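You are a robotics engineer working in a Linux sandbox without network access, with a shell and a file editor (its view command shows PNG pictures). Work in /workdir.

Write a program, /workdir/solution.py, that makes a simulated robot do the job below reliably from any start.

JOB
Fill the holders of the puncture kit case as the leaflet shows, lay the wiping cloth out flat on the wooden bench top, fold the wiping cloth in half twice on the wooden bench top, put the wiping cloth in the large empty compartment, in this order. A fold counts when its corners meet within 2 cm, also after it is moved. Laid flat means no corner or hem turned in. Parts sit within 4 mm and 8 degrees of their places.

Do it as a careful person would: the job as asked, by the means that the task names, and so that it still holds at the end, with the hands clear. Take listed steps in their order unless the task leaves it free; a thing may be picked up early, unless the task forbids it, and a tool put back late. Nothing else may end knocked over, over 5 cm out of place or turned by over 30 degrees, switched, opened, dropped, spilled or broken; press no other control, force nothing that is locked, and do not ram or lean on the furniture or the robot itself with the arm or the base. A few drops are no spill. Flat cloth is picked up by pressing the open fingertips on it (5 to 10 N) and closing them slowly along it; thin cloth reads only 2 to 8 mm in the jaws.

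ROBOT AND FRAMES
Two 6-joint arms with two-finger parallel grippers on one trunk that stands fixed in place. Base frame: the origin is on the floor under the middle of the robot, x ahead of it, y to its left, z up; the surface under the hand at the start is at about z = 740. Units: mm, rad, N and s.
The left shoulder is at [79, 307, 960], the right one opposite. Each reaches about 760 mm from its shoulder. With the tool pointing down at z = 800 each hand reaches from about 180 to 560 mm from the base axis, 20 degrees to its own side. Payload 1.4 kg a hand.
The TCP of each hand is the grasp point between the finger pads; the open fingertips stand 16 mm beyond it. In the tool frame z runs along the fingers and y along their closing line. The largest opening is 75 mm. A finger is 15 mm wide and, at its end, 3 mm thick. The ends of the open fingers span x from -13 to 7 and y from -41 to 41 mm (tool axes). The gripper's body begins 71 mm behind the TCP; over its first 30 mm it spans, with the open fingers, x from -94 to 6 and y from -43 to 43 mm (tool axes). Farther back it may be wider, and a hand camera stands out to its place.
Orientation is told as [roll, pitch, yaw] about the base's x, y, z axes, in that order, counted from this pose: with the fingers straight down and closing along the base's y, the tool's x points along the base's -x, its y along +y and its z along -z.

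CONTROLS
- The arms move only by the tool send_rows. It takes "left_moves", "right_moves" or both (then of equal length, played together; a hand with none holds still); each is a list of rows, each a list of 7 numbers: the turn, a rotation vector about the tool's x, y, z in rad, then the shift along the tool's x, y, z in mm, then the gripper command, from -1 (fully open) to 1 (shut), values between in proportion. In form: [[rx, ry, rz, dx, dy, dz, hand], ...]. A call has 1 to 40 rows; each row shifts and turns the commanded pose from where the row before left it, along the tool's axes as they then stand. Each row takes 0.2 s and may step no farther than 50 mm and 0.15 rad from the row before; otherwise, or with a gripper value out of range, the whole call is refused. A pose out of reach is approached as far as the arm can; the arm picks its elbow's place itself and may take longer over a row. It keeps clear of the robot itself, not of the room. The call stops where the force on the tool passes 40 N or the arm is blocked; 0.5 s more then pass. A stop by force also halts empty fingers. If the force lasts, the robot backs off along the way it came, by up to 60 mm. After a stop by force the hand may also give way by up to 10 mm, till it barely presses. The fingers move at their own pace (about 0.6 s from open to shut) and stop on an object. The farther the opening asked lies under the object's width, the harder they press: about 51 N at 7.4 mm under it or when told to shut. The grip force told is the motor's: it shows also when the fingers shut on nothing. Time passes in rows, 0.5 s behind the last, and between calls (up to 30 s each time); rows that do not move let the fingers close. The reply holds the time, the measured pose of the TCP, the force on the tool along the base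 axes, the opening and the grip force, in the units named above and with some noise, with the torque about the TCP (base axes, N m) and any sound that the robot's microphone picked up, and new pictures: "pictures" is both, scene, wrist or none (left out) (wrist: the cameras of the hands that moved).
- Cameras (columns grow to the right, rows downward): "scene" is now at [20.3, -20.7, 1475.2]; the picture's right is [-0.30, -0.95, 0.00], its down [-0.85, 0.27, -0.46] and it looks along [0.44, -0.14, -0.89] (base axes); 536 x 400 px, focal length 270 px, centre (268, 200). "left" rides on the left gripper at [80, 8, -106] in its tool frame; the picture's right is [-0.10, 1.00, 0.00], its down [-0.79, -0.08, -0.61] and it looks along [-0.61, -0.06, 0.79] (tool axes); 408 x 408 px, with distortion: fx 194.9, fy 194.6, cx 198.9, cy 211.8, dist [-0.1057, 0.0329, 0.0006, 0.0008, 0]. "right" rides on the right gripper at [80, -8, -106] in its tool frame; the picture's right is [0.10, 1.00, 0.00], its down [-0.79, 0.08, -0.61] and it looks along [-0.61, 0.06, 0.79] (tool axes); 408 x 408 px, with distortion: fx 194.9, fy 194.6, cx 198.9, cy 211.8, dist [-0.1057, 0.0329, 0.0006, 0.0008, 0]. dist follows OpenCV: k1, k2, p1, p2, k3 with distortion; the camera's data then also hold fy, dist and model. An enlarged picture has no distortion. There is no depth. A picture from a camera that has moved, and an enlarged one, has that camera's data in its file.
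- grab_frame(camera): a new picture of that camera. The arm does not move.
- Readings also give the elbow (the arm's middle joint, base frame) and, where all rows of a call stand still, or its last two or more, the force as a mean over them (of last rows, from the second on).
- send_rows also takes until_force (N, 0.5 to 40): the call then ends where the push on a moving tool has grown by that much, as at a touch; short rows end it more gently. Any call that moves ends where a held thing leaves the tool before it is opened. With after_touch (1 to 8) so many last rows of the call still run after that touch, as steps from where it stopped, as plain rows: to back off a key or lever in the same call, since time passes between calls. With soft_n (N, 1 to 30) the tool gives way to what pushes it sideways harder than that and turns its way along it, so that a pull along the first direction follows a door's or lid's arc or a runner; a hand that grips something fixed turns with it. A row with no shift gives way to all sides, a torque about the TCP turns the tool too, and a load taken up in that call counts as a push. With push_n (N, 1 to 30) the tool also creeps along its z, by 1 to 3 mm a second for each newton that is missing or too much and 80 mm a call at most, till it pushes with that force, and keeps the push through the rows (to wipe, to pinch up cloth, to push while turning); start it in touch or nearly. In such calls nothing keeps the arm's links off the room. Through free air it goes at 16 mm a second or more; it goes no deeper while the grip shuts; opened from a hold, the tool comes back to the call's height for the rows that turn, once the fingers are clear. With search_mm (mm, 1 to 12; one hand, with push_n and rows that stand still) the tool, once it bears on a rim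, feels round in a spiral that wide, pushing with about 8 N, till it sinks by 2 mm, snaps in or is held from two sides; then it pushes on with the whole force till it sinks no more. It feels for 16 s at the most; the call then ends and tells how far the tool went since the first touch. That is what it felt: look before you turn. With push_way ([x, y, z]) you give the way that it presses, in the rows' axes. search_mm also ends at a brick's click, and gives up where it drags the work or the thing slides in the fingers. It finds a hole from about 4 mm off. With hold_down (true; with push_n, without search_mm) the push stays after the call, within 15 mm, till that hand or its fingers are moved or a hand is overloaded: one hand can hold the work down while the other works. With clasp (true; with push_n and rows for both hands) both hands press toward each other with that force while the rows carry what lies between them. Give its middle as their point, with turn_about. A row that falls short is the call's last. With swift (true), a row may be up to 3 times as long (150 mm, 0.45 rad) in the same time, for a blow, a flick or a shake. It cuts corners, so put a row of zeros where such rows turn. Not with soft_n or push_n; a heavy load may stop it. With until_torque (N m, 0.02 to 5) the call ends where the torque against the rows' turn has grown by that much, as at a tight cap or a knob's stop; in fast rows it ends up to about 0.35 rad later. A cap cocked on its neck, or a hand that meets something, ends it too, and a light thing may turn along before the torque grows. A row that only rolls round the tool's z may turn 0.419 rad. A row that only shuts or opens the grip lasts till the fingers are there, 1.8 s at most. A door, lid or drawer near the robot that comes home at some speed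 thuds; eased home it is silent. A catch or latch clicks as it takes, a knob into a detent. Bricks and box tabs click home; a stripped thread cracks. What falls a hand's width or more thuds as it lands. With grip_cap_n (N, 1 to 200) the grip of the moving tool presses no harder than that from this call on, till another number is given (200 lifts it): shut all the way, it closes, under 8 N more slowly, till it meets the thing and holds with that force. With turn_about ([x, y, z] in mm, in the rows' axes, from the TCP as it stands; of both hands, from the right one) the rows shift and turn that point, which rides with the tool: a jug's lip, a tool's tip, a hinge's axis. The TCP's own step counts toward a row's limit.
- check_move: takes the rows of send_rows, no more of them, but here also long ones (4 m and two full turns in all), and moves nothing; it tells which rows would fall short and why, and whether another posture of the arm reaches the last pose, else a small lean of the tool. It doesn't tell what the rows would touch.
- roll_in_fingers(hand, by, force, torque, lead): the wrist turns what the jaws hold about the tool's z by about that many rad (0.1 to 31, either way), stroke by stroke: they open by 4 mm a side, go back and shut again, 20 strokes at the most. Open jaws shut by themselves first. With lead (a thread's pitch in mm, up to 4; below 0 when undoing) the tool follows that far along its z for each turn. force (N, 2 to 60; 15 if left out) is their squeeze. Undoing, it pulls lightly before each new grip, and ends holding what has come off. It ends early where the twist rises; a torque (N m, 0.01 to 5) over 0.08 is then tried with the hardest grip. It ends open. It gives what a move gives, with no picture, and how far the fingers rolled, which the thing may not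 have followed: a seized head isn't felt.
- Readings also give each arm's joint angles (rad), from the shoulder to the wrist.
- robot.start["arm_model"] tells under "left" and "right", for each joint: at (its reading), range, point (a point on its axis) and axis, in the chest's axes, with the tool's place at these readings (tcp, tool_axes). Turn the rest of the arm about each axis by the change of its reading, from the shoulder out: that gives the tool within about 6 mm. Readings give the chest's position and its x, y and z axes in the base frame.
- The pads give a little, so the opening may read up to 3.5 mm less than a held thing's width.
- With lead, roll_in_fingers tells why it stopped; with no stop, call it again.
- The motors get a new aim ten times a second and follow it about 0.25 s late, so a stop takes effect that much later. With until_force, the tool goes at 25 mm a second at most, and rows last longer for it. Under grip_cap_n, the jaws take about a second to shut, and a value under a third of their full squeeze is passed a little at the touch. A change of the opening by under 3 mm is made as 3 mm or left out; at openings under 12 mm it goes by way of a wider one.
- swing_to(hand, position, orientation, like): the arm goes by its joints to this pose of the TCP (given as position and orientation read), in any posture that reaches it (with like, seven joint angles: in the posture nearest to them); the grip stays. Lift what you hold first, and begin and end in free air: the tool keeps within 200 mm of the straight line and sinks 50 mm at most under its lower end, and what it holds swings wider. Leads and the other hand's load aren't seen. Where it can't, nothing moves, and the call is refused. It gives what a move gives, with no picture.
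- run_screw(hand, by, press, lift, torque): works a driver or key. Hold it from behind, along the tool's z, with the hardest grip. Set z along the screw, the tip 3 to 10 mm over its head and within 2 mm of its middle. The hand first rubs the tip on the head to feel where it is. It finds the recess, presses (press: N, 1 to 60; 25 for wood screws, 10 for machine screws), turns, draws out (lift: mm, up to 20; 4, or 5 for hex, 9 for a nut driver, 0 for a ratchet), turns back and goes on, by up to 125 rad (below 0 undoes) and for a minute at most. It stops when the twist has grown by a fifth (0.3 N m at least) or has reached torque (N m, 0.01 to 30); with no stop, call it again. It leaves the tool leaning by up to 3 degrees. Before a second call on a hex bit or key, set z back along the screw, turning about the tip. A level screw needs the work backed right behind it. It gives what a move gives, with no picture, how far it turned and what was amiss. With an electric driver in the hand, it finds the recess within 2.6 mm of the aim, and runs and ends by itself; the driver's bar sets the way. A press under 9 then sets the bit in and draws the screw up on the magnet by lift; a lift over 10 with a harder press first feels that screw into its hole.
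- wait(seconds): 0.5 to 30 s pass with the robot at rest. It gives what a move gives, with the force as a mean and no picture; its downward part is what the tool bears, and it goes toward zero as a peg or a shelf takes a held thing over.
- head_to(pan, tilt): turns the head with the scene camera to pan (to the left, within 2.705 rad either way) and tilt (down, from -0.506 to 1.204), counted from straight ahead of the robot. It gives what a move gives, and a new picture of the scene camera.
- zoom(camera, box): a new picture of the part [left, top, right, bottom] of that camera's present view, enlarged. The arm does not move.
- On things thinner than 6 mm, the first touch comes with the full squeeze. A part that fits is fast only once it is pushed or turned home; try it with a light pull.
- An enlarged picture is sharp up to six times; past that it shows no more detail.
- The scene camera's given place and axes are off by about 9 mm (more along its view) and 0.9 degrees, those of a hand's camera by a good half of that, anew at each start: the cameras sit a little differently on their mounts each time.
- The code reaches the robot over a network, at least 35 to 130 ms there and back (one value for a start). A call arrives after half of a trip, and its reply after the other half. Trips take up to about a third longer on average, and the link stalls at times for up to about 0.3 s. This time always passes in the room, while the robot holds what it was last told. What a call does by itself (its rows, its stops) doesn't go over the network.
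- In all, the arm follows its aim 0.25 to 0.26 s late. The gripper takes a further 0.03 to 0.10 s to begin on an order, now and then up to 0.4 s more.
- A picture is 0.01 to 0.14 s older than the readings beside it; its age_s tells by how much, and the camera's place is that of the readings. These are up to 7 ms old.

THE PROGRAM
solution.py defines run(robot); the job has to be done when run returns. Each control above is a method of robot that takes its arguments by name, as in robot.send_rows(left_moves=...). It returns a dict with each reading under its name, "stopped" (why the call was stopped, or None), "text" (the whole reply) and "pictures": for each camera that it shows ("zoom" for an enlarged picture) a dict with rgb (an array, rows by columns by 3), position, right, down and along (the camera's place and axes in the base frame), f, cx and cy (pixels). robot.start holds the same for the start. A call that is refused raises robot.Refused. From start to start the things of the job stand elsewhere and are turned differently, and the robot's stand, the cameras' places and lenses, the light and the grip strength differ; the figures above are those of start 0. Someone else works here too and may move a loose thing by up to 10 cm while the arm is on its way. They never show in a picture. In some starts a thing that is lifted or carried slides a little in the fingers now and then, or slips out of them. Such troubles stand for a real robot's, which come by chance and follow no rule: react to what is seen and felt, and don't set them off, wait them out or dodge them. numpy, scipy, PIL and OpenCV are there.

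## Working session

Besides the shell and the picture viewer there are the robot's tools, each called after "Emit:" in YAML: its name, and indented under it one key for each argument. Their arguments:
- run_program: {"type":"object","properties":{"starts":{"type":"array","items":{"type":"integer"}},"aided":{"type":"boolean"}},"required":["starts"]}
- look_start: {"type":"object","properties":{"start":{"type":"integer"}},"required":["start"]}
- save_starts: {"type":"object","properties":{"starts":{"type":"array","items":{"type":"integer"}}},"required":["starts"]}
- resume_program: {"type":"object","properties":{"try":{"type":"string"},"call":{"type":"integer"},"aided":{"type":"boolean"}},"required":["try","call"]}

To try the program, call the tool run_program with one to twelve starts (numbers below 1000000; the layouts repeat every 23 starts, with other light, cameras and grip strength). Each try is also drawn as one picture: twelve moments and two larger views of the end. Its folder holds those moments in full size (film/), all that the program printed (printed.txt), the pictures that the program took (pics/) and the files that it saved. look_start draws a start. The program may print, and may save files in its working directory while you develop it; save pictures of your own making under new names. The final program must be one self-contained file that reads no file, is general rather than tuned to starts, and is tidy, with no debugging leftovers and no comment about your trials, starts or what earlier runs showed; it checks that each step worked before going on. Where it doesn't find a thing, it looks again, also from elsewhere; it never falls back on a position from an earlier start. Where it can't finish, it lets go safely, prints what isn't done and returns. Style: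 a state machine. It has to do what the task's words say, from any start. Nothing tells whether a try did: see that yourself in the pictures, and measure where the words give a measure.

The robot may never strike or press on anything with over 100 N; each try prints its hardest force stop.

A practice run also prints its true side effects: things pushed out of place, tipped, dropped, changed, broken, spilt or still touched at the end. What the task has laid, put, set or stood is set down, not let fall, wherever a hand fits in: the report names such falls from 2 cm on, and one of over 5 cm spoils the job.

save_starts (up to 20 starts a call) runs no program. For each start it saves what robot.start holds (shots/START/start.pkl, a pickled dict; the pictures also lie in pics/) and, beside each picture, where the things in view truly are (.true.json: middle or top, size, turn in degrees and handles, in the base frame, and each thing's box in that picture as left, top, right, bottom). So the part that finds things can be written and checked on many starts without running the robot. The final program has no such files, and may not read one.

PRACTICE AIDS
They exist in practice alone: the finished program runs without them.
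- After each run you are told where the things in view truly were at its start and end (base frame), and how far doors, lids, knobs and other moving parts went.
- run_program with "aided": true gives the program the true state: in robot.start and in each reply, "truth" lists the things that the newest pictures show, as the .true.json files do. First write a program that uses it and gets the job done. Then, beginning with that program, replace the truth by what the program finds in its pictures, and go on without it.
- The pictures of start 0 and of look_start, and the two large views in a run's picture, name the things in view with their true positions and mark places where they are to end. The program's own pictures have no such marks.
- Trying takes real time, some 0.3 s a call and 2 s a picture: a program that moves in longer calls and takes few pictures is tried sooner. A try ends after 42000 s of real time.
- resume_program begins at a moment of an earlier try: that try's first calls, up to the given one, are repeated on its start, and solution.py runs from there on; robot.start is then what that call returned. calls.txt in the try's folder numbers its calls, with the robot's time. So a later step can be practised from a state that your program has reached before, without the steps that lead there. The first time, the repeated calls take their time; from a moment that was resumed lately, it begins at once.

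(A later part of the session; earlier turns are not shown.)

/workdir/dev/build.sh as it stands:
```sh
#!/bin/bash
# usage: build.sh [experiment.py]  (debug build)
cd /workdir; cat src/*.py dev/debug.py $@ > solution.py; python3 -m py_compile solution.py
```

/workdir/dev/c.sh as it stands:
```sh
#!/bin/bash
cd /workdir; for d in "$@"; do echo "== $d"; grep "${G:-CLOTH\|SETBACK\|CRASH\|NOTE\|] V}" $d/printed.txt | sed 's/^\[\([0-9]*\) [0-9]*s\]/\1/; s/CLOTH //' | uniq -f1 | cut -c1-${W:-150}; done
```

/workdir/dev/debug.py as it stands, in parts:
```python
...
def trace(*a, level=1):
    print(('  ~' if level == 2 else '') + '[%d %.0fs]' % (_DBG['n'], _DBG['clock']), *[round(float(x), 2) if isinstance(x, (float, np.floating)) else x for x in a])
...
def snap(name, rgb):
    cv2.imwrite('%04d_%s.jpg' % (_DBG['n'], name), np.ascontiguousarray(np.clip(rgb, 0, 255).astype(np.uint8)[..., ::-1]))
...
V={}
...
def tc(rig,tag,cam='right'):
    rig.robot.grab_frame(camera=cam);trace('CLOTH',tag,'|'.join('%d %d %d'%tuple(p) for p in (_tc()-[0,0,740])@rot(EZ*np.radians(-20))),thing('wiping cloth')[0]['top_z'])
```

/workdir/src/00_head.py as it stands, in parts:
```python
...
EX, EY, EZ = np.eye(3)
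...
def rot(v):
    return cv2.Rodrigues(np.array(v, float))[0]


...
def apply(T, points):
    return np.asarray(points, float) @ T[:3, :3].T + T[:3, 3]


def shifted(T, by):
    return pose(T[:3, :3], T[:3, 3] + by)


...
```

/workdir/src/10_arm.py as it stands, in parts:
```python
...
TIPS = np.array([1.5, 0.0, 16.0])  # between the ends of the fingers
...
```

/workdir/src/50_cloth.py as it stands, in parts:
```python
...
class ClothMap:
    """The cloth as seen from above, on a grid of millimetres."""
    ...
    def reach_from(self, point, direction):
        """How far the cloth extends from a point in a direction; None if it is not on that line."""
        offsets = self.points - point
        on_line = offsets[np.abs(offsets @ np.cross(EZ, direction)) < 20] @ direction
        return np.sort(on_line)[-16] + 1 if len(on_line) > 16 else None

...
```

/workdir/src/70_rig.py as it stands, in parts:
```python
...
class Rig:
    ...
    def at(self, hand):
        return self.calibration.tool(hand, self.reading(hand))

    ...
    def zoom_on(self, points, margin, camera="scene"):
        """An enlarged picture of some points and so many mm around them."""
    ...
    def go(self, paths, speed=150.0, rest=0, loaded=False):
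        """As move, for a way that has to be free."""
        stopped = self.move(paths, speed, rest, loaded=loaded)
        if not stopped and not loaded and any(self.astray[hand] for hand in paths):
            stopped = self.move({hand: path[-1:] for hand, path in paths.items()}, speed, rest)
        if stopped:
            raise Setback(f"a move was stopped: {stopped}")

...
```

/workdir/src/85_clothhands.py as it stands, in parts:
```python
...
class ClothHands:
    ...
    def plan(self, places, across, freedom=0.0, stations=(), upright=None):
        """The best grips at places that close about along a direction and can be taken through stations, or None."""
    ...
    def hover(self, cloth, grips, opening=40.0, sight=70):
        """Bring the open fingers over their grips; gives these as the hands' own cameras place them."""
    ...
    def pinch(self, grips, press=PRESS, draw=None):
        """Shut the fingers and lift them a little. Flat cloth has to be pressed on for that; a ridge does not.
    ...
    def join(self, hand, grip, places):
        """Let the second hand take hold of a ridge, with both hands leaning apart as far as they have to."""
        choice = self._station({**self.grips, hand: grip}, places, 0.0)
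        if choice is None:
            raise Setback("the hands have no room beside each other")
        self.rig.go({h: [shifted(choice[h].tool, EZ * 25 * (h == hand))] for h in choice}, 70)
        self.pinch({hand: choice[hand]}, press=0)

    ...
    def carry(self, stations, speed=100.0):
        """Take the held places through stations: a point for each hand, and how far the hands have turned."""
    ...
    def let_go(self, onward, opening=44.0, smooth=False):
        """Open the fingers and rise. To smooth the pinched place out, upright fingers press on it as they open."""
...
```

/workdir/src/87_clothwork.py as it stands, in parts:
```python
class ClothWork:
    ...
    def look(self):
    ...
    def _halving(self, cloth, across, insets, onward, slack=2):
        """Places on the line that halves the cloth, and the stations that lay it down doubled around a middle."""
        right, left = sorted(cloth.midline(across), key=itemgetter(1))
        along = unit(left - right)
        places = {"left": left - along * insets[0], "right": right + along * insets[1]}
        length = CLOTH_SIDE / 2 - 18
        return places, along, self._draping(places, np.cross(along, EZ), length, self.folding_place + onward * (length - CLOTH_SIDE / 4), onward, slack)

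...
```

```bash
cd /workdir && cat dev/j.sh && cat dev/e11.py && cat dev/debug.py 2>/dev/null | head -220; ls dev
```

```text
#!/bin/bash
# j.sh "variant dict args" [job pkl [experiment.py]]  : debug build of the whole job
cd /workdir; echo "def VARIANT(r): return dict($1)" > tmp/v.py
[ -n "$2" ] && echo "_JOB='$(base64 -w0 $2)'" >> tmp/v.py
dev/build.sh tmp/v.py dev/e11.py $3
def run(robot):
    import io,base64
    V.update(VARIANT(robot));trace('V',V);robot=Spy(robot)
    try:
        if robot.start['clock']>1:
            u=_U(io.BytesIO(base64.b64decode(_JOB)));u.robot=robot;job,n,d=u.load();_DBG.update(d);job.rig.last=robot.wait(seconds=0.5)
            if 'main' in globals(): main(job)
            else: job.run(getattr(job,V.get('state',n)))
        else:
            job=Job(robot)
            if V.get('nofill'): Filler.choose=lambda s:False
            job.run()
    except SystemExit: pass
    except Exception as e:
        import traceback;print('CRASH',repr(e),[(f.name,f.lineno) for f in traceback.extract_tb(e.__traceback__)])
    finally: print(' '*2500)

import pickle, time, json
np.set_printoptions(precision=2, suppress=True, linewidth=200, legacy='1.25')
_T0 = time.time()
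_DBG = {'n': 0, 'clock': 0, 'truth': None, 'pics': 0}
def trace(*a, level=1):
    print(('  ~' if level == 2 else '') + '[%d %.0fs]' % (_DBG['n'], _DBG['clock']), *[round(float(x), 2) if isinstance(x, (float, np.floating)) else x for x in a])
def dump(name, obj):
    pickle.dump(obj, open('%04d_%s.pkl' % (_DBG['n'], name), 'wb'))
def snap(name, rgb):
    cv2.imwrite('%04d_%s.jpg' % (_DBG['n'], name), np.ascontiguousarray(np.clip(rgb, 0, 255).astype(np.uint8)[..., ::-1]))
def thing(n):
    return [t for t in _DBG['truth'] or [] if t['name'] == n]
def true_cloth(tag=''):
    c = thing('wiping cloth')
    if c:
        trace('TRUE cloth', tag, np.array(c[0]['own_corners']).astype(int).tolist(), c[0]['lies_open'], c[0]['top_z'], {k: v for k, v in c[0].items() if k not in ('name', 'centre', 'corners', 'own_corners', 'lies_open', 'top_z')} or '')
        return np.array(c[0]['own_corners'])
class Spy:
    def __init__(s, robot):
        s._r = robot; s.start = robot.start; s.Refused = robot.Refused; _DBG['truth'] = robot.start.get('truth')
    def __getattr__(s, k):
        f = getattr(s._r, k)
        def g(**a):
            r = f(**a); _DBG['n'] += 1; _DBG['clock'] = r.get('clock', _DBG['clock'])
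            if r.get('truth'):
                new = {t['name'] for t in r['truth']}
                _DBG['truth'] = r['truth'] + [t for t in _DBG['truth'] or [] if t['name'] not in new]
            odd = {q: str(v)[:200] for q, v in r.items() if not (q.startswith(('left_', 'right_', 'chest', 'head pan')) or 'joints allow' in q or 'so far' in q or q in ('text', 'clock', 'truth', 'pictures', 'arm_model') or v is None)}
            if odd and k not in ('check_move', 'zoom', 'grab_frame', 'head_to'): trace('NOTE', k, odd.get('stopped', odd))
            return r
        return g
V={}
def _tc():
    c=thing('wiping cloth')
    return apply(_DBG.get('off',np.eye(4)),c[0]['own_corners']) if c else None
def true_near(p):
    k=_tc()
    return '' if k is None else (k-p)[np.linalg.norm(k-p,axis=1).argmin()].astype(int)
def trace_cloth(m):
    k=_tc();c=thing('wiping cloth')
    trace('CLOTH',m.area//1000,'u',round(m.unevenness,1),'' if k is None else '%.2f top %d '%(c[0]['lies_open'],c[0]['top_z']-740)+('|'.join('%d %d %d'%tuple(p) for p in k-[0,0,740]) if m.area>66000 or V.get('fold') else ''))
    if V.get('fold') and k is not None and m.area<30000:
        u=unit(k[0]+k[1]+k[2]+k[3]-4*m.points.mean(0));s=max(m.sides,key=lambda s:s.outward@rot(EZ*0.785)@u)
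        trace('CLOTH gap',round(np.linalg.norm(k[:,None]-k,axis=2).max()),np.round((k-k.mean(0))@np.array([s.outward,-s.along,EZ]).T).astype(int).tolist())
    snap('top',m.rgb[::-1,::-1][110:-110,110:-110])
    v=m.view;dump('v',(v.rgb.astype(np.uint8),v.pose,v.focal,v.centre,c,_DBG.get('off')))
def trace_map(m,p):
    im=m.rgb.copy();q=(p-m.grid[0,0]).astype(int);cv2.circle(im,(int(q[1]),int(q[0])),3,(0,255,0),1);snap('map',im[::-1,::-1])
def trace_hand(rig,h):
    if V.get('pics'): snap('hand',rig.zoom(h,[120,140,280,300]).rgb)
def trace_hang(rig):
    if _tc() is None: return
    rig.robot.grab_frame(camera='right')
    if V.get('pics'):
        for h in HANDS:
            if rig.jaws[h]==0: snap('hand',rig.zoom(h,[100,40,300,240]).rgb)
    trace('HELD',[(h,rig.width(h),true_near(apply(rig.at(h),TIPS)).tolist()) for h in HANDS if rig.jaws[h]==0])
def trace_fit(tag,v,kind,T):
    dump(tag,(v.rgb.astype(np.uint8),v.pose,v.focal,v.centre,v.clear>0,kind.name,T))
def trace_case(v,T):
    dump('case',(v.rgb.astype(np.uint8),v.pose,v.focal,v.centre,v.clear>0,T))
def true_part(kind,k):
    c=thing('puncture kit case')
    if not c: return ''
    C=pose(rot(EZ*np.radians(c[0]['yaw']+90)),[*c[0]['centre'][:2],740])
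    return min([(np.round(apply(inverse(C),t['centre'])-kind.seats[k][:3,3],0).astype(int).tolist(),t['tilt'],int(t['yaw']-c[0]['yaw'])) for t in thing(kind.name)],key=lambda a:np.linalg.norm(a[0]),default='')
def trace_seat(f,tag,case,target):
    if not V.get('seat'): return
    rig,h=f.rig,f.grasp.hand;k,n=f.holder;T=rig.at(h)@f.grasp.hold;keep=f.part.pose;f.part.pose=T
    v=rig.zoom_on(apply(T,k.corners),45,h);C=f._see_case(v,case);f.part.pose=keep
    s=k.seats[n][:3,3];trace('PH',k.name[-3:],tag,'read',np.round(apply(inverse(case),T[:3,3])-s,1),'cam',np.round(apply(inverse(C),T[:3,3])-s,1),'true',true_part(k,n)[:2])
class _P(pickle.Pickler):
    def persistent_id(s,o):
        if isinstance(o,Spy): return 'robot'
        if any(o is k for k in KINDS): return 'K%d'%[k is o for k in KINDS].index(True)
        if isinstance(o,type) and globals().get(o.__name__) is o and o.__name__ not in('Counter','cKDTree','Rotation'): return 'C'+o.__name__
        if isinstance(o,np.ndarray) and o.size>50000: return 'big'
class _U(pickle.Unpickler):
    def persistent_load(s,i): return s.robot if i=='robot' else None if i=='big' else KINDS[int(i[1:])] if i[0]=='K' else globals()[i[1:]]
def trace_state(job,state):
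    n=state.__name__;V['fold']=n in('fold_twice','stow','restore','check_fold','check_folds','verify','inspect')
    if n not in('pick','place'):
        trace('STATE',n)
        _P(open('%04d_j%s.pkl'%(_DBG['n'],n),'wb')).dump((job,n,{k:v for k,v in _DBG.items()}))
    if n=='make_room' and thing('puncture kit case'):
        t=thing('puncture kit case')[0];_DBG['off']=job.rig.calibration.case()@inverse(pose(rot(EZ*np.radians(t['yaw']+90)),[*t['centre'][:2],740]))
    if n==V.get('stop'): job.cloth.look();raise SystemExit
def trace_end(job):
    rig=job.rig;C=rig.calibration.case();c=apply(C,[95,0,0]);rig.turn_head(heading(c),1.0);m=ClothMap(rig.zoom_on(c,150),c,z=752);trace_cloth(m)
    if thing('puncture kit case'):
        rig.look('scene');trace('END',[true_part(k,i) for k in KINDS for i in range(len(k.seats))])
def tc(rig,tag,cam='right'):
    rig.robot.grab_frame(camera=cam);trace('CLOTH',tag,'|'.join('%d %d %d'%tuple(p) for p in (_tc()-[0,0,740])@rot(EZ*np.radians(-20))),thing('wiping cloth')[0]['top_z'])
armfit.py
armfit2.py
armfit3.py
arms.py
ba.py
base0.py
build.sh
c.sh
casefit.py
corners.py
debug.py
deck.py
e1.py
e10.py
e11.py
e2.py
e3.py
e4.py
e5.py
e6.py
e7.py
e8.py
e9.py
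embed.py
f.py
f.sh
fing.py
fits.py
j.sh
k0.py
l.sh
lib.py
m.sh
mont.py
montage.py
off.py
p.sh
p1.py
p2.py
p3.py
p4.py
p5.py
p6.py
p7.py
shape.py
sub.py
t.py
tops.py
x.py
y.py
```

```bash
cd /workdir && cat src/00_head.py src/50_cloth.py src/70_rig.py
```

```text
"""Pack a puncture kit: fill the holders, then spread, fold and stow the wiping cloth.

Lengths are in mm and angles in rad. A pose is a 4 x 4 matrix in the base frame.
"""
from collections import Counter, namedtuple
from copy import copy
from functools import cached_property
from itertools import chain, islice, product
from operator import itemgetter

import cv2
import numpy as np
from scipy import ndimage
from scipy.spatial import ConvexHull, cKDTree
from scipy.spatial.transform import Rotation

HANDS = ("left", "right")
BENCH_Z = 740.0
EX, EY, EZ = np.eye(3)
by_first = itemgetter(0)


# ----------------------------------------------------------------------------- geometry

def unit(v):
    v = np.asarray(v, float)
    return v / (np.linalg.norm(v, axis=-1, keepdims=True) + 1e-12)


def wrap(angle):
    return (angle + np.pi) % (2 * np.pi) - np.pi


def heading(v):
    return np.arctan2(v[1], v[0])


def level(angle):
    """The level unit vector with this heading."""
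    return np.array([np.cos(angle), np.sin(angle), 0.0])


def at_height(point, z):
    return np.array([point[0], point[1], z], float)


def rot(v):
    return cv2.Rodrigues(np.array(v, float))[0]


def rotvec(R):
    return Rotation.from_matrix(R).as_rotvec()


def turn_between(a, b):
    """The shortest turn from one unit vector to another."""
    return unit(np.cross(a, b) + 1e-9) * np.arccos(np.clip(a @ b, -1, 1))


def pose(R, p):
    T = np.eye(4)
    T[:3, :3], T[:3, 3] = R, p
    return T


def inverse(T):
    return pose(T[:3, :3].T, -T[:3, :3].T @ T[:3, 3])


def apply(T, points):
    return np.asarray(points, float) @ T[:3, :3].T + T[:3, 3]


def shifted(T, by):
    return pose(T[:3, :3], T[:3, 3] + by)


def turned_about(T, turn, point):
    return pose(rot(turn), point) @ shifted(T, -point)


def stepped(T, step):
    """T after a step (turn, shift) along its own axes."""
    return T @ pose(rot(step[:3]), step[3:])


def step_between(A, B):
    D = inverse(A) @ B
    return np.r_[rotvec(D[:3, :3]), D[:3, 3]]


def circle(radius, z, count=32):
    a = np.arange(count) * 2 * np.pi / count
    return np.c_[radius * np.cos(a), radius * np.sin(a), np.full(count, float(z))]


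def rectangle(half):
    return np.array([[1, 1, 0], [-1, 1, 0], [-1, -1, 0], [1, -1, 0]]) * [*half, 0]


def outside(T, half, points):
    """How far points lie outside a level rectangle; negative inside."""
    return (np.abs(apply(inverse(T), points))[..., :2] - half).max(-1)



# ----------------------------------------------------------------------------- the cloth

CLOTH_SIDE = 276.0


def cloth_mask(rgb, seen, pitch, least=0.19):
    """The red cloth with its white stripes and its sheen, in a top view."""
    redness, warmth = hues(rgb)
    red = morph((redness > least + 0.8 * np.maximum(warmth, 0.1)) & seen, cv2.MORPH_OPEN, 1)
    if not red.any():
        return red
    red &= rgb[..., 0] > 0.3 * np.median(rgb[red, 0])
    sheen = (redness > 0.08 + 1.1 * np.abs(warmth)) & (rgb[..., 0] > 0.8 * np.median(rgb[red, 0]))
    red |= sheen & seen & morph(red, cv2.MORPH_DILATE, 16 / pitch)
    return ndimage.binary_fill_holes(morph(red, cv2.MORPH_CLOSE, 9 / pitch))


def spot_cloth(view):
    """The points of the bench that the cloth covers in a wide view, or None."""
    pitch = 4.0
    grid = level_grid((500, -100), 720, pitch, BENCH_Z)
    pixels = view.project(grid)
    seen = view.shows(pixels) & (np.abs(grid[..., 0] - 500) < 400)
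    mask = morph(cloth_mask(sample(view.rgb, pixels), seen, pitch, 0.09), cv2.MORPH_CLOSE, 16 / pitch)
    mask = largest(morph(mask, cv2.MORPH_OPEN, 24 / pitch))
    return grid[mask] if mask.sum() * pitch ** 2 > 6000 else None


class Hem:
    """The stretch of the cloth's outline from one corner to another, anticlockwise."""

    def __init__(self, cloth, first, last):
        count = len(cloth.outline)
        self.points = cloth.outline[(first + np.arange((last - first) % count + 1)) % count]
        self.ends = self.points[[0, -1]]
        self.middle = self.ends.mean(0)
        self.length = np.linalg.norm(self.ends[1] - self.ends[0])
        self.along = unit(self.ends[1] - self.ends[0])
        self.outward = np.cross(self.along, EZ)
        self.sag = np.abs((self.points - self.middle) @ self.outward).max()
        self.turns = cloth.turns[[first, last]]

    @property
    def flaws(self):
        """About zero for a whole, straight hem between sharp corners."""
        return (abs(self.length - CLOTH_SIDE + 4) / 30 + self.sag / 20
                + np.maximum(1.35 - self.turns, 0).sum() * 1.5)

    @property
    def line(self):
        """The straight line through its middle stretch, as (a, b, c) with a x + b y + c = 0."""
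        parts = np.array_split(self.points, 8)
        first, last = (at_height(np.concatenate(part).mean(0), 1) for part in (parts[1:4], parts[4:7]))
        return np.cross(first, last)

    def end_for(self, hand):
        return self.ends[(self.ends[:, 1] * SIDE[hand]).argmax()]


class ClothMap:
    """The cloth as seen from above, on a grid of millimetres."""

    def __init__(self, view, centre, half=300, z=BENCH_Z + 2):
        self.view = view
        self.grid = level_grid(np.round(centre[:2]), half, 1.0, z)
        pixels = view.project(self.grid)
        self.seen = view.shows(pixels)
        self.rgb = sample(view.smooth, pixels)
        self.red = cloth_mask(self.rgb, self.seen, 1.0)
        self.mask = largest(self.red)
        self.points = self.grid[self.mask]
        self.area = len(self.points)

    @cached_property
    def outline(self):
        """Points a millimetre apart, anticlockwise."""
        cells = cv2.findContours(self.mask.astype(np.uint8), cv2.RETR_EXTERNAL, cv2.CHAIN_APPROX_NONE)[0][0][:, 0]
        ring = ndimage.gaussian_filter1d(self.grid[cells[:, 1], cells[:, 0]], 1.5, axis=0, mode="wrap")
        run = np.r_[0, np.cumsum(np.linalg.norm(np.diff(ring, axis=0), axis=1))]
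        return np.stack([np.interp(np.arange(run[-1]), run, ring[:, k]) for k in range(3)], 1)

    @cached_property
    def turns(self):
        ahead = np.roll(self.outline, -22, axis=0) - self.outline
        return wrap(heading(ahead.T) - heading(np.roll(ahead, 22, axis=0).T))

    @cached_property
    def corners(self):
        """Places along the outline where it turns sharply."""
        highest = ndimage.maximum_filter1d(self.turns, 51, mode="wrap")
        return np.nonzero((self.turns == highest) & (self.turns > 0.5))[0]

    @cached_property
    def depth(self):
        """How far each cell lies inside the outline; negative outside."""
        return ndimage.distance_transform_edt(self.mask) - ndimage.distance_transform_edt(~self.mask)

    def depth_at(self, points):
        return sample(self.depth.astype(np.float32), (points - self.grid[0, 0])[..., 1::-1])

    def hold_near(self, point, outward, depth, around=16):
        """The nearest place for a fingertip that has so much cloth ahead of it and some on all sides."""
        near = self.points[np.linalg.norm(self.points - point, axis=1) < depth + 50]
        lack = np.maximum(around - self.depth_at(near), 0) + np.maximum(-self.depth_at(near + outward * depth), 0)
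        return near[(np.linalg.norm(near - point, axis=1) + 5 * lack).argmin()]

    def reach_from(self, point, direction):
        """How far the cloth extends from a point in a direction; None if it is not on that line."""
        offsets = self.points - point
        on_line = offsets[np.abs(offsets @ np.cross(EZ, direction)) < 20] @ direction
        return np.sort(on_line)[-16] + 1 if len(on_line) > 16 else None

    def hems(self):
        return [Hem(self, first, last) for first in self.corners for last in self.corners if first != last]

    @cached_property
    def sides(self):
        """The four sides of a roughly rectangular outline."""
        yaw = np.radians(cv2.minAreaRect(self.outline[:, :2].astype(np.float32))[2])
        tips = [(self.outline @ (rot(EZ * (yaw + np.pi * (0.25 + k / 2))) @ EX)).argmax() for k in range(5)]
        return [Hem(self, first, last) for first, last in zip(tips, tips[1:])]

    def side_facing(self, direction):
        return max(self.sides, key=lambda side: side.outward @ direction)

    @property
    def unevenness(self):
        """Under one where the cloth lies flat with no corner or hem turned in."""
        return max((1 - self.area / CLOTH_SIDE ** 2) / 0.045,
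                   *((CLOTH_SIDE - side.length) / 18 for side in self.sides),
                   *(side.sag / 9 for side in self.sides),
                   *((1.5 - side.turns[0]) / 0.42 for side in self.sides))

    def midline(self, across):
        """The ends of the line that halves the cloth, with its halves lying in that direction."""
        first = self.sides.index(self.side_facing(across))
        lines = [side.line for side in (self.sides * 3)[first:first + 5]]
        corners = [np.cross(a, b) for a, b in zip(lines, lines[1:])]
        corners = np.array([at_height(c / c[2], self.grid[0, 0, 2]) for c in corners])
        return corners.reshape(2, 2, 3).mean(1)

    def shift_in(self, view, point, radius):
        """How far a point appears shifted in another view, judged by the outline around it; None if that is not there."""
        local = ClothMap(view, point, radius + 15, self.grid[0, 0, 2])
        edge = (local.red ^ morph(local.red, cv2.MORPH_ERODE, 1)) & ndimage.binary_erosion(local.seen, iterations=6)
        edge = local.grid[edge & (np.linalg.norm(local.grid - point, axis=-1) < radius)]
        if len(edge) < 20:
            return None
        edge = edge[::len(edge) // 200 + 1]
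        shifts = level_grid((0, 0), 20, 2.0, 0.0).reshape(-1, 3)
        misses = np.minimum(np.abs(self.depth_at(edge[None] - shifts[:, None]) - 1), 5.0).mean(1)
        fit = np.r_[shifts[(misses + 0.05 * np.linalg.norm(shifts, axis=1)).argmin(), :2], 0, 0]
        modes = np.array(np.broadcast_arrays(EX, EY, np.cross(EZ, edge - point), edge - point))
        prior = np.diag(np.array([5, 5, 0.02, 0.03]) ** -2.0) * len(edge) / 4
        for _ in range(8):
            moved = edge - np.tensordot(fit, modes, 1)
            errors = self.depth_at(moved) - 1
            inward = sum(np.outer(self.depth_at(moved + 6 * e) - self.depth_at(moved - 6 * e), e) / 12 for e in (EX, EY))
            slopes, weights = (modes * inward).sum(-1), 1 / (1 + (errors / 2) ** 2)
            fit += np.linalg.solve(slopes * weights @ slopes.T + prior, slopes * weights @ errors - prior @ fit)
        trace("shift_in", fit * [1, 1, 57, 100], np.median(np.abs(errors)))
        return at_height(fit, 0) if np.median(np.abs(errors)) < 2.5 + 250 / radius else None

# ----------------------------------------------------------------------------- the robot

GIVE = 2.0  # mm that a hand yields to a newton


class Setback(Exception):
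    """A step did not come out as it should."""


def other(hand):
    return "right" if hand == "left" else "left"


class Rig:
    """The robot's controls in terms of true poses."""

    def __init__(self, robot):
        self.robot = robot
        self.last = robot.start
        self.aim = {hand: self.reading(hand) for hand in HANDS}
        self.astray = dict.fromkeys(HANDS, False)
        self.jaws = {hand: min(self.width(hand), 75.0) for hand in HANDS}
        self.whole = {camera: View(self._frame(camera)) for camera in ("scene", *HANDS)}
        self.calibration = Calibration({hand: inverse(self.reading(hand)) @ self.whole[hand].told for hand in HANDS})

    # Readings

    def reading(self, hand):
        turn = Rotation.from_euler("xyz", self.last[hand + "_orientation"]).as_matrix()
        return pose(turn @ DOWN, self.last[hand + "_position"])

    def at(self, hand):
        return self.calibration.tool(hand, self.reading(hand))

    def aimed(self, hand):
        return self.calibration.tool(hand, self.aim[hand])

    def width(self, hand):
        return self.last[hand + "_grip_width"]

    def force(self, hand):
        return np.array(self.last[hand + "_wrist_force"])

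    def margin(self, hand, T, room=0.0):
        """The joints' margin at a pose, and so many mm farther from the shoulder."""
        reading = self.calibration.reading_for(hand, T)
        beyond = shifted(reading, rot(EZ * bearing(hand, T[:3, 3])) @ EX * room)
        return min(reach_margin(hand, reading), reach_margin(hand, beyond))

    # Pictures

    def _frame(self, camera):
        return self.robot.grab_frame(camera=camera)["pictures"][camera]

    def _view(self, camera, picture):
        view = View(picture)
        view.pose = self.calibration.camera(camera, view.told)
        if camera == "scene":
            view.hide([DECK] + [solid for hand in HANDS for solid in self._arm_solids(hand)])
        else:
            tool = view.pose @ inverse(self.calibration.mount(camera))
            view.hide([apply(tool, s) for s in finger_solids(self.width(camera)) + [PALM]],
                      int(1 + 1.5 * view.scale_at(tool[:3, 3])))
        return view

    def _arm_solids(self, hand):
        frames = link_frames(hand, joints(hand, self.reading(hand)))
        ball = 55 * np.r_[circle(1, 0, 8), circle(0.7, 0.7, 8), circle(0.7, -0.7, 8)]
        tool = self.at(hand)
        spine = [f[:3, 3] for f in frames[1:5]] + [apply(tool, [-44, 0, -110])]
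        camera = apply(tool, self.calibration.mount(hand)[:3, 3])
        return ([np.r_[ball + a, ball + b] for a, b in zip(spine, spine[1:])]
                + [apply(tool, s) for s in finger_solids(self.width(hand)) + [PALM]]
                + [np.r_[ball * 0.35 + camera, ball * 0.35 + spine[-1]]])

    def look(self, camera):
        self.whole[camera] = self._view(camera, self._frame(camera))
        return self.whole[camera]

    def turn_head(self, pan, tilt):
        self.robot.head_to(pan=float(pan), tilt=float(tilt))
        return self.look("scene")

    def zoom(self, camera, box):
        picture = self.robot.zoom(camera=camera, box=[int(round(b)) for b in box])["pictures"]["zoom"]
        return self._view(camera, picture)

    def zoom_on(self, points, margin, camera="scene"):
        """An enlarged picture of some points and so many mm around them."""
        view = copy(self.whole[camera])
        told = view.told if camera == "scene" else self.reading(camera) @ self.calibration.mounts[camera]
        view.pose = self.calibration.camera(camera, told)
        ring = circle(margin, 0, 8) @ view.pose[:3, :3].T
        pixels = view.project(np.reshape(points, (-1, 1, 3)) + ring).reshape(-1, 2)
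        low = np.clip(pixels.min(0), 0, view.size - 30)
        return self.zoom(camera, np.r_[low, np.clip(pixels.max(0), low + 30, view.size)])

    # Moves

    def _rows(self, hand, start, end, count):
        turn = rotvec(start[:3, :3].T @ end[:3, :3]) / count
        shift = start[:3, :3].T @ (end[:3, 3] - start[:3, 3]) / count
        return [[*turn, *(rot(-turn * k) @ shift), 1 - self.jaws[hand] / 37.5] for k in range(count)]

    def send(self, rows, loaded=False, **options):
        """Play rows for one or both hands; gives why they were stopped, or None.

        The commanded poses are kept track of, and set right by the readings unless a load
        holds the hands off them.
        """
        for first in range(0, max(map(len, rows.values())), 40):
            batch = {hand: [[float(x) for x in row] for row in own[first:first + 40]]
                     for hand, own in rows.items()}
            self.last = self.robot.send_rows(**{h + "_moves": r for h, r in batch.items()}, **options)
            stopped = self.last["stopped"] or next(
                (f"{key}: {why}" for key, why in self.last.items() if "out of reach" in key), None)
            for hand, own in batch.items():
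                for row in own:
                    self.aim[hand] = stepped(self.aim[hand], row[:6])
                lag = step_between(self.aim[hand], self.reading(hand))
                trace("lag", hand, lag * [57, 57, 57, 1, 1, 1], self.force(hand), list(options), stopped, level=2)
                self.astray[hand] = np.linalg.norm(lag[3:]) > 7 or np.linalg.norm(lag[:3]) > 0.04
                if stopped or "push_n" in options:
                    self.aim[hand] = self.reading(hand)
                    if not stopped:
                        way = np.array(options["push_way"]) * GIVE * options["push_n"]
                        self.aim[hand] = stepped(self.aim[hand], np.r_[0, 0, 0, way])
                elif not loaded:
                    self.aim[hand] = stepped(self.aim[hand], lag * (1.0 if self.astray[hand] else 0.25))
            if stopped:
                break
        return stopped

    def move(self, paths, speed=150.0, rest=0, **options):
        """Take hands through equally long lists of poses, at so many mm a second."""
        aims = {hand: [self.aim[hand]] + [self.calibration.reading_for(hand, T) for T in path]
                for hand, path in paths.items()}
        rows = {hand: [] for hand in paths}
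        for k in range(len(next(iter(paths.values())))):
            steps = np.array([step_between(a[k], a[k + 1]) for a in aims.values()])
            count = int(np.ceil(max(np.linalg.norm(steps[:, 3:], axis=1).max() / (0.2 * speed),
                                    np.linalg.norm(steps[:, :3], axis=1).max() / 0.145, 1)))
            for hand, a in aims.items():
                rows[hand] += self._rows(hand, a[k], a[k + 1], count)
        for hand in rows:
            rows[hand] += self.still(hand, rest)
        return self.send(rows, **options)

    def go(self, paths, speed=150.0, rest=0, loaded=False):
        """As move, for a way that has to be free."""
        stopped = self.move(paths, speed, rest, loaded=loaded)
        if not stopped and not loaded and any(self.astray[hand] for hand in paths):
            stopped = self.move({hand: path[-1:] for hand, path in paths.items()}, speed, rest)
        if stopped:
            raise Setback(f"a move was stopped: {stopped}")

    def ease(self, hand, target, tolerance, step=50.0):
        """Work the soft arm onto a nearby pose, correcting its aim by the readings.

        It sinks by a step at most at a time, and only while it is about over the pose.
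        """
        for _ in range(16):
            over = self.above(hand, target, max(self.at(hand)[2, 3] - target[2, 3], 0))
            goal = self.calibration.reading_for(hand, shifted(target, EX * (over - target)[0, 3]))
            now = self.reading(hand)
            turn, way = step_between(now, goal)[:3], goal[:3, 3] - now[:3, 3]
            aside = np.linalg.norm(np.r_[way[:2], turn * [25, 25, 50]])
            trace("ease", way, aside, level=2)
            if aside < tolerance and abs(way[2]) < 0.8 + tolerance:
                return
            way[2] = max(way[2], -step * min(tolerance / aside, 1) ** 2)
            count = int(np.linalg.norm(np.r_[way / 10, turn / 0.1])) + 1
            aim = shifted(stepped(self.aim[hand], np.r_[turn, 0, 0, 0]), way)
            stopped = self.send({hand: self._rows(hand, self.aim[hand], aim, count) + self.still(hand, 1)}, loaded=True)
            if stopped or np.linalg.norm(self.aim[hand][:3, 3] - self.reading(hand)[:3, 3]) > 10:
                return

    def still(self, hand, count):
        return [[0.0] * 6 + [1 - self.jaws[hand] / 37.5]] * count

    def set_jaws(self, hand, opening, rows=1, **options):
        """Bring the fingers to an opening, evenly over so many rows."""
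        widths = np.linspace(min(self.width(hand), 75.0), opening, rows + 1)[1:]
        self.jaws[hand] = opening
        return self.send({hand: [[0.0] * 6 + [min(1 - w / 37.5, 1.0)] for w in widths]}, **options)

    def work_jaws(self, opening, targets, **options):
        """Open or shut the fingers slowly while the hands go to poses."""
        for _ in range(4):
            starts = {hand: min(self.width(hand), 75.0) for hand in targets}
            count = max(int(abs(opening - start) / 4.5) or 1 for start in starts.values())
            rows = {}
            for hand, target in targets.items():
                self.jaws[hand] = opening
                steps = self._rows(hand, self.aim[hand], self.calibration.reading_for(hand, target), count)
                widths = np.linspace(starts[hand], opening, count + 1)[1:]
                rows[hand] = [step[:6] + [1 - width / 37.5] for step, width in zip(steps, widths)]
            if not self.send(rows, loaded=True, **options):
                break

    def route(self, hand, target, height, start=None):
        """Poses that lead up to a height, across it by the joints, and down to a target."""
        start = self.at(hand) if start is None else start
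        ends = [self.raised(hand, T, height) for T in (start, target)]
        first, last = (joints(hand, self.leaned(hand, self.off_deck(hand, T), 0.05)) for T in ends)
        path = [start, self.off_deck(hand, start, self.width(hand), 10.0), ends[0]]
        for q in np.linspace(first, last, int(np.abs(last - first).max() / 0.5) + 2):
            T = link_frames(hand, q)[-1]
            T[2, 3] = max(T[2, 3], min(ends[0][2, 3], ends[1][2, 3]))
            path.append(self.leaned(hand, self.off_deck(hand, T), 0.03))
        path += [ends[1], target]
        return [T for before, T in zip(path, path[1:-1])
                if min(np.abs(T - before).max(), np.abs(T - target).max()) > 3] + [target]

    def off_deck(self, hand, T, opening=75.0, room=15.0):
        """T moved ahead until the hand keeps that far from the deck."""
        reading = self.calibration.reading_for(hand, T)
        ahead = next(x for x in range(0, 900, 3) if deck_margin(shifted(reading, EX * x), opening) >= room)
        return shifted(T, EX * ahead)

    def above(self, hand, T, rise):
        """The pose so many mm over T, or a little ahead of that where the deck is in the way."""
        return self.off_deck(hand, shifted(T, EZ * rise), max(self.jaws[hand], self.width(hand)), min(5 + rise / 2, 12))

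    def leaned(self, hand, T, margin=0.12):
        """T leaning outward as far as the arm's joints need for that margin."""
        across = rot(EZ * bearing(hand, T[:3, 3])) @ EY
        for lean in np.arange(0, 0.65, 0.1):
            leaning = pose(rot(-across * lean) @ T[:3, :3], T[:3, 3])
            if joint_margin(hand, self.calibration.reading_for(hand, leaning)) > margin:
                return leaning
        return T

    def raised(self, hand, T, height):
        """T lifted to a height, as the arm can take it there."""
        if T[2, 3] >= height:
            return T
        margin = min(0.12, joint_margin(hand, self.calibration.reading_for(hand, T)))
        leaning = self.leaned(hand, self.above(hand, T, height - T[2, 3]), margin)
        return self.above(hand, pose(leaning[:3, :3], T[:3, 3]), height - T[2, 3])

    def travel(self, hand, target, height=870.0, speed=200.0, rest=0):
        self.go({hand: self.route(hand, target, height)}, speed, rest)

    def park(self, *hands):
        for hand in hands:
            if np.linalg.norm(self.at(hand)[:3, 3] - PARKED[hand][:3, 3]) > 50:
                self.travel(hand, PARKED[hand], 900.0, 240.0)
```

```bash
cd /workdir && ls runs/067_start5 | tail -50; grep -n "" runs/067_start5/printed.txt | tail -40 | cut -c1-220
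```

```text
0323_check.pkl
0323_jsurvey.pkl
0330_case.pkl
0330_check.pkl
0332_look.pkl
0342_hold.pkl
0349_jsurvey.pkl
0356_case.pkl
0356_check.pkl
0358_look.pkl
0369_hold.pkl
0373_case.pkl
0373_hold.pkl
0393_case.pkl
0393_check.pkl
0393_jsurvey.pkl
0400_case.pkl
0400_check.pkl
0400_jmake_room.pkl
0408_jspread.pkl
0412_top.jpg
0412_v.pkl
0423_jspread.pkl
0427_top.jpg
0427_v.pkl
0446_jspread.pkl
0451_top.jpg
0451_v.pkl
0459_jspread.pkl
0463_jfold_once.pkl
0463_top.jpg
0463_v.pkl
0466_top.jpg
0466_v.pkl
0486_jfold_twice.pkl
0491_top.jpg
0491_v.pkl
0517_jstow.pkl
0522_top.jpg
0522_v.pkl
0537_jrestore.pkl
0553_jrestore.pkl
0556_top.jpg
0556_v.pkl
calls.txt
film
film.png
pics
printed.txt
solution.py
1017:[522 810s] CLOTH 21 u 16.0 0.28 top 27 292 -121 1|310 -119 1|317 -149 4|300 -135 3
1018:[522 810s] CLOTH gap 38 [[-3, 16, -1], [-13, 1, -1], [10, -19, 2], [6, 2, 1]]
1019:  ~[523 813s] lag right [ 0.26 -0.53  0.35 -1.06 -1.27 -4.17] [1.6 1.  0.4] [] None
1020:  ~[524 814s] lag right [ 0.03 -0.37  0.34  0.04 -0.15 -2.9 ] [-0.8 -0.3 -0.8] [] None
1021:[525 814s] shift_in [-4.66 11.56 -0.49 -2.44] 3.43
1022:  ~[526 815s] lag right [ 0.01 -0.47  0.06 -0.06 -1.17 -2.41] [-1.8 -1.6  0.9] [] None
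1023:  ~[526 815s] ease [ -1.09   0.32 -11.43] 1.16
1024:  ~[527 817s] lag right [-0.26  0.31 -0.13  0.79 -0.   -0.22] [-1.5 -1.9  0.2] [] None
1025:  ~[527 817s] ease [1.11 0.52 1.57] 1.27
1026:  ~[528 818s] lag right [-0.42  0.63 -0.18  2.19  0.79  4.05] [ 0.4 -0.5 -0.3] [] None
1027:  ~[528 818s] ease [1.21 1.12 4.27] 1.65
1028:  ~[529 818s] lag right [-0.41  0.78 -0.24  2.45  0.84  5.61] [0.9 0.6 0.1] [] None
1029:  ~[529 818s] ease [0.11 0.22 1.57] 0.26
1030:  ~[530 820s] lag right [-0.41  0.67 -0.24  2.35  0.87  5.61] [ 1.1  0.8 -1.4] [] None
1031:  ~[531 828s] lag right [-0.24  0.27 -0.12  1.03  0.04  1.81] [ 0.7 -0.1 -1.5] ['grip_cap_n'] None
1032:  ~[532 829s] lag right [ 0.01  0.04 -0.06 -0.51 -0.16  1.18] [ 4.4  2.8 -0.3] [] None
1033:[532 829s] pinch right 1.19 0.0 3.4
1034:  ~[533 838s] lag right [-0.5   0.19 -0.39 -2.53  1.67 -2.19] [ 3.7 -1.  -0.1] [] None
1035:  ~[534 839s] lag right [-0.27 -0.17 -0.2  -3.77 -0.37 -3.71] [ 0.5 -0.4  1.4] [] None
1036:  ~[535 840s] lag right [-0.14 -0.03 -0.1  -0.27 -0.33 -0.25] [ 3.1 -0.7  0.5] [] None
1037:  ~[536 841s] lag right [ 0.08  0.24 -0.2   2.12  1.3   4.82] [ 0.1  0.8 -0.2] [] None
1038:  ~[537 843s] lag right [-0.17  0.65 -0.22  3.93  3.24  8.19] [-3.5  0.8 -1.5] [] None
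1039:[537 843s] STATE restore
1040:  ~[538 845s] lag right [  0.96  -0.84   0.17  -1.12  -2.64 -11.65] [-0.5 -0.8  0.3] [] None
1041:  ~[539 846s] lag right [-0.41  0.13 -0.13  1.1   0.76  2.69] [ 0.2 -0.3  0.9] [] None
1042:[540 846s] sight right 0.61 7.04 [-1.04 -0.05 -0.01 -0.82 -1.68 -0.67]
1043:  ~[541 848s] lag right [-0.63 -0.13 -0.04  0.71 -0.24  1.97] [ 5.3 -3.7 -0.1] [] None
1044:  ~[542 849s] lag right [-0.24  0.13 -0.26 -0.12  0.4   2.55] [ 0.  -0.2  0.8] ['grip_cap_n'] None
1045:  ~[543 855s] lag right [-0.49 -0.46 -0.02 -3.79 -3.89  3.49] [-3.3 -4.   0.6] [] None
1046:[543 855s] slid 2.8 [-3.3 -4.   0.6]
1047:  ~[544 856s] lag right [ 0.28 -0.11  0.   -1.24  0.62 -0.02] [-2.1 -0.6  1.1] [] None
1048:  ~[545 858s] lag right [-0.15 -0.37  0.27 -2.    0.08  0.47] [-2.3 -0.5 -1.2] [] None
1049:[546 858s] sight right 0.44 7.04 [ 0.17  0.38 -0.23  1.86 -0.88 -0.96]
1050:  ~[547 860s] lag right [-0.17 -0.39 -0.2  -3.58  1.34  1.98] [-0.3  0.6  0.9] [] None
1051:[553 865s] SETBACK the case was not found
1052:[553 865s] STATE restore
1053:[556 867s] CLOTH 22 u 15.6 0.28 top 29 490 -61 8|484 -63 5|457 -82 6|484 -72 12
1054:[556 867s] CLOTH gap 39 [[-12, 7, 0], [-6, 6, -3], [23, -9, -2], [-5, -3, 4]]
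1055:[557 867s] END [([1, 0, 0], 0, 0), ([2, 0, 0], 0, -1), ([-2, -1, 0], 9, -1), ([-1, 1, 0], 4, 0), ([1, 3, 0], 0, -13), ([1, 1, 0], 0, 105), ([-1, 2, 0], 0, 68)]
1056:                                                                                                                                                                                                                       
```

```bash
cd /workdir && cat > tmp/x1.py <<'EOF'
def sn(rig,tag,p):
    snap('scene',rig.zoom_on(p,150).rgb);tc(rig,tag,'scene')
def main(job):
    self=job.cloth;V['fold']=True
    rig, cloth, onward, draw = self.rig, self.look(), self.SECOND_WAY, V.get("draw", 40)
    c=cloth.points.mean(0)
    sn(rig,'start',c)
    places, along, stations = self._halving(cloth, onward, (-4, 10), onward, V.get("slack", 22))
    trace('CLOTH places',[p@rot(EZ*np.radians(-20)) for p in places.values()])
    grips = self.hands.hover(cloth, self.hands.plan(places, np.cross(EZ, along), 0.0, stations[2::5], "right"), V.get("open2", 44), 180)
    left, right = shifted(grips["left"].tool, -along * 25), grips["right"].tool
    rig.go({"right": [shifted(right, EZ * 35 - along * 35)]})
    self.hands.pinch({"left": grips["left"]._replace(tool=left)})
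    sn(rig,'pinched',c);snap('scene',rig.look('right').rgb);snap('scene',rig.look('left').rgb)
    right = shifted(right, along * (draw - 25))
    rig.go({"left": [shifted(left, along * draw + EZ * V.get("lift", 10))], "right": [shifted(right, EZ * 35)]}, 50, rest=1)
    sn(rig,'drawn',c);snap('scene',rig.look('right').rgb);snap('scene',rig.look('left').rgb)
    tips = apply(right, TIPS)
    hem = ClothMap(rig.look("right"), tips, 70).reach_from(tips, -along)
    places = {"left": apply(rig.at("left"), TIPS), "right": tips + along * (V.get("inset3", 12) - hem) + EZ * V.get("z3", 3)}
    trace("CLOTH hem apart",hem, np.linalg.norm(places["left"] - places["right"]))
    self.hands.join("right", grips["right"], places)
    sn(rig,'joined',c);snap('scene',rig.look('right').rgb);snap('scene',rig.look('left').rgb)
    self.hands.carry(stations[:3]);rig.robot.wait(seconds=1.0)
    sn(rig,'hang',c);snap('scene',rig.look('right').rgb);snap('scene',rig.look('left').rgb)
    self.hands.carry(stations[3:])
    sn(rig,'laid',c);snap('scene',rig.look('right').rgb);snap('scene',rig.look('left').rgb)
    self.hands.let_go(onward)
    self.look();sn(rig,'end',c)
EOF
dev/j.sh "tries=8" runs/067_start5/0486_jfold_twice.pkl tmp/x1.py
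```

```text
(no output)
```

Emit:
resume_program:
  try: "067_start5"
  call: 486
  aided: true

```text
start 5: the program ran to its end; ended at 794 s after 44 calls; force stops 0; side effects: wiping cloth is still touched; picture: runs/068_start5/film.png
truly, at the start (base frame, mm): puncture kit case middle [438.0, -147.0, 751.0], turned -87.0 degrees; tyre lever middle [327.0, 201.0, 755.0], turned -78.0 degrees; tyre lever middle [369.0, 103.0, 755.0], turned -94.0 degrees; gas cartridge middle [371.0, 147.0, 760.0], turned -94.0 degrees; gas cartridge middle [366.0, 57.0, 760.0], turned -94.0 degrees; patch tin middle [254.0, 51.0, 760.0], turned -81.0 degrees; spoke key middle [264.0, 117.0, 757.0], turned 52.0 degrees; glue bottle middle [227.0, 219.0, 775.0], turned 13.0 degrees; wiping cloth middle [609.0, 244.0, 756.0], its own corners [[634.0, 284.0, 741.0], [673.0, 223.0, 741.0], [537.0, 170.0, 741.0], [514.0, 338.0, 734.0]], 28% lying open; wooden bench top top [590.0, -300.0, 740.0], turned -90.0 degrees; large empty compartment top [533.0, -142.0, 744.0], turned -87.0 degrees; puncture parts board middle [310.0, 129.0, 746.0], turned -94.0 degrees
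truly, at the end (base frame, mm): puncture kit case middle [410.0, -524.0, 751.0], turned -88.0 degrees; gas cartridge middle [343.0, -551.0, 755.0], turned -89.0 degrees; patch tin middle [250.0, -468.0, 755.0], turned -101.0 degrees; glue bottle middle [254.0, -597.0, 770.0], turned -19.0 degrees; wiping cloth middle [395.0, -75.0, 745.0], its own corners [[248.0, -74.0, 741.0], [498.0, -169.0, 747.0], [497.0, -178.0, 748.0], [252.0, -77.0, 743.0]], 46% lying open; wooden bench top top [590.0, -300.0, 740.0], turned -90.0 degrees; puncture parts board middle [310.0, 129.0, 746.0], turned -94.0 degrees
```

```bash
cd /workdir && W=200 G='CLOTH\|SETBACK\|CRASH\|NOTE\|pinch' dev/c.sh runs/068*; python3 dev/mont.py 400 4 '' runs/068_start5/*scene.jpg 2>&1 | tail -3; cat dev/mont.py
```

```text
== runs/068_start5
492 37 u 11.3 0.50 top 20 228 -126 1|494 -198 6|492 -212 5|232 -129 3
494 start 257 -40 1|532 -17 6|535 -30 5|262 -42 3 760.0
494 places [array([389.77,  96.93, 742.  ]), array([397.91, -32.55, 742.  ])]
506 pinch left -1.86 0.72 7.7
508 pinched 256 -17 1|530 -9 6|533 -18 7|261 -20 3 762.0
513 drawn 255 17 1|521 10 7|523 2 8|259 16 3 768.0
516 hem apart -11.69 101.76
523 pinch right 1.28 0.36 0.0
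CRASH Setback('the fingers did not get hold of the cloth') [('run', 2667), ('main', 2698), ('join', 2205), ('pinch', 2197)]
  File "<string>", line 0
    
SyntaxError: invalid syntax
import sys,cv2,numpy as np,glob
# mont.py size cols crop files...
size,cols=int(sys.argv[1]),int(sys.argv[2]);crop=eval(sys.argv[3]);ims=[]
for f in sys.argv[4:]:
    im=cv2.imread(f)
    if crop: im=im[crop[1]:crop[3],crop[0]:crop[2]]
    im=cv2.resize(im,(size,size),interpolation=cv2.INTER_CUBIC)
    t=f.split('start')[-1].replace('/pics','')[:-4]
    cv2.putText(im,t,(3,14),0,0.45,(0,0,0),3);cv2.putText(im,t,(3,14),0,0.45,(0,255,255),1);ims.append(im)
while len(ims)%cols: ims.append(0*ims[0])
cv2.imwrite('tmp/m.png',np.vstack([np.hstack(ims[i:i+cols]) for i in range(0,len(ims),cols)]))
```

```bash
cd /workdir && python3 dev/mont.py 400 4 'None' runs/068_start5/*scene.jpg
```

```text
(no output)
```

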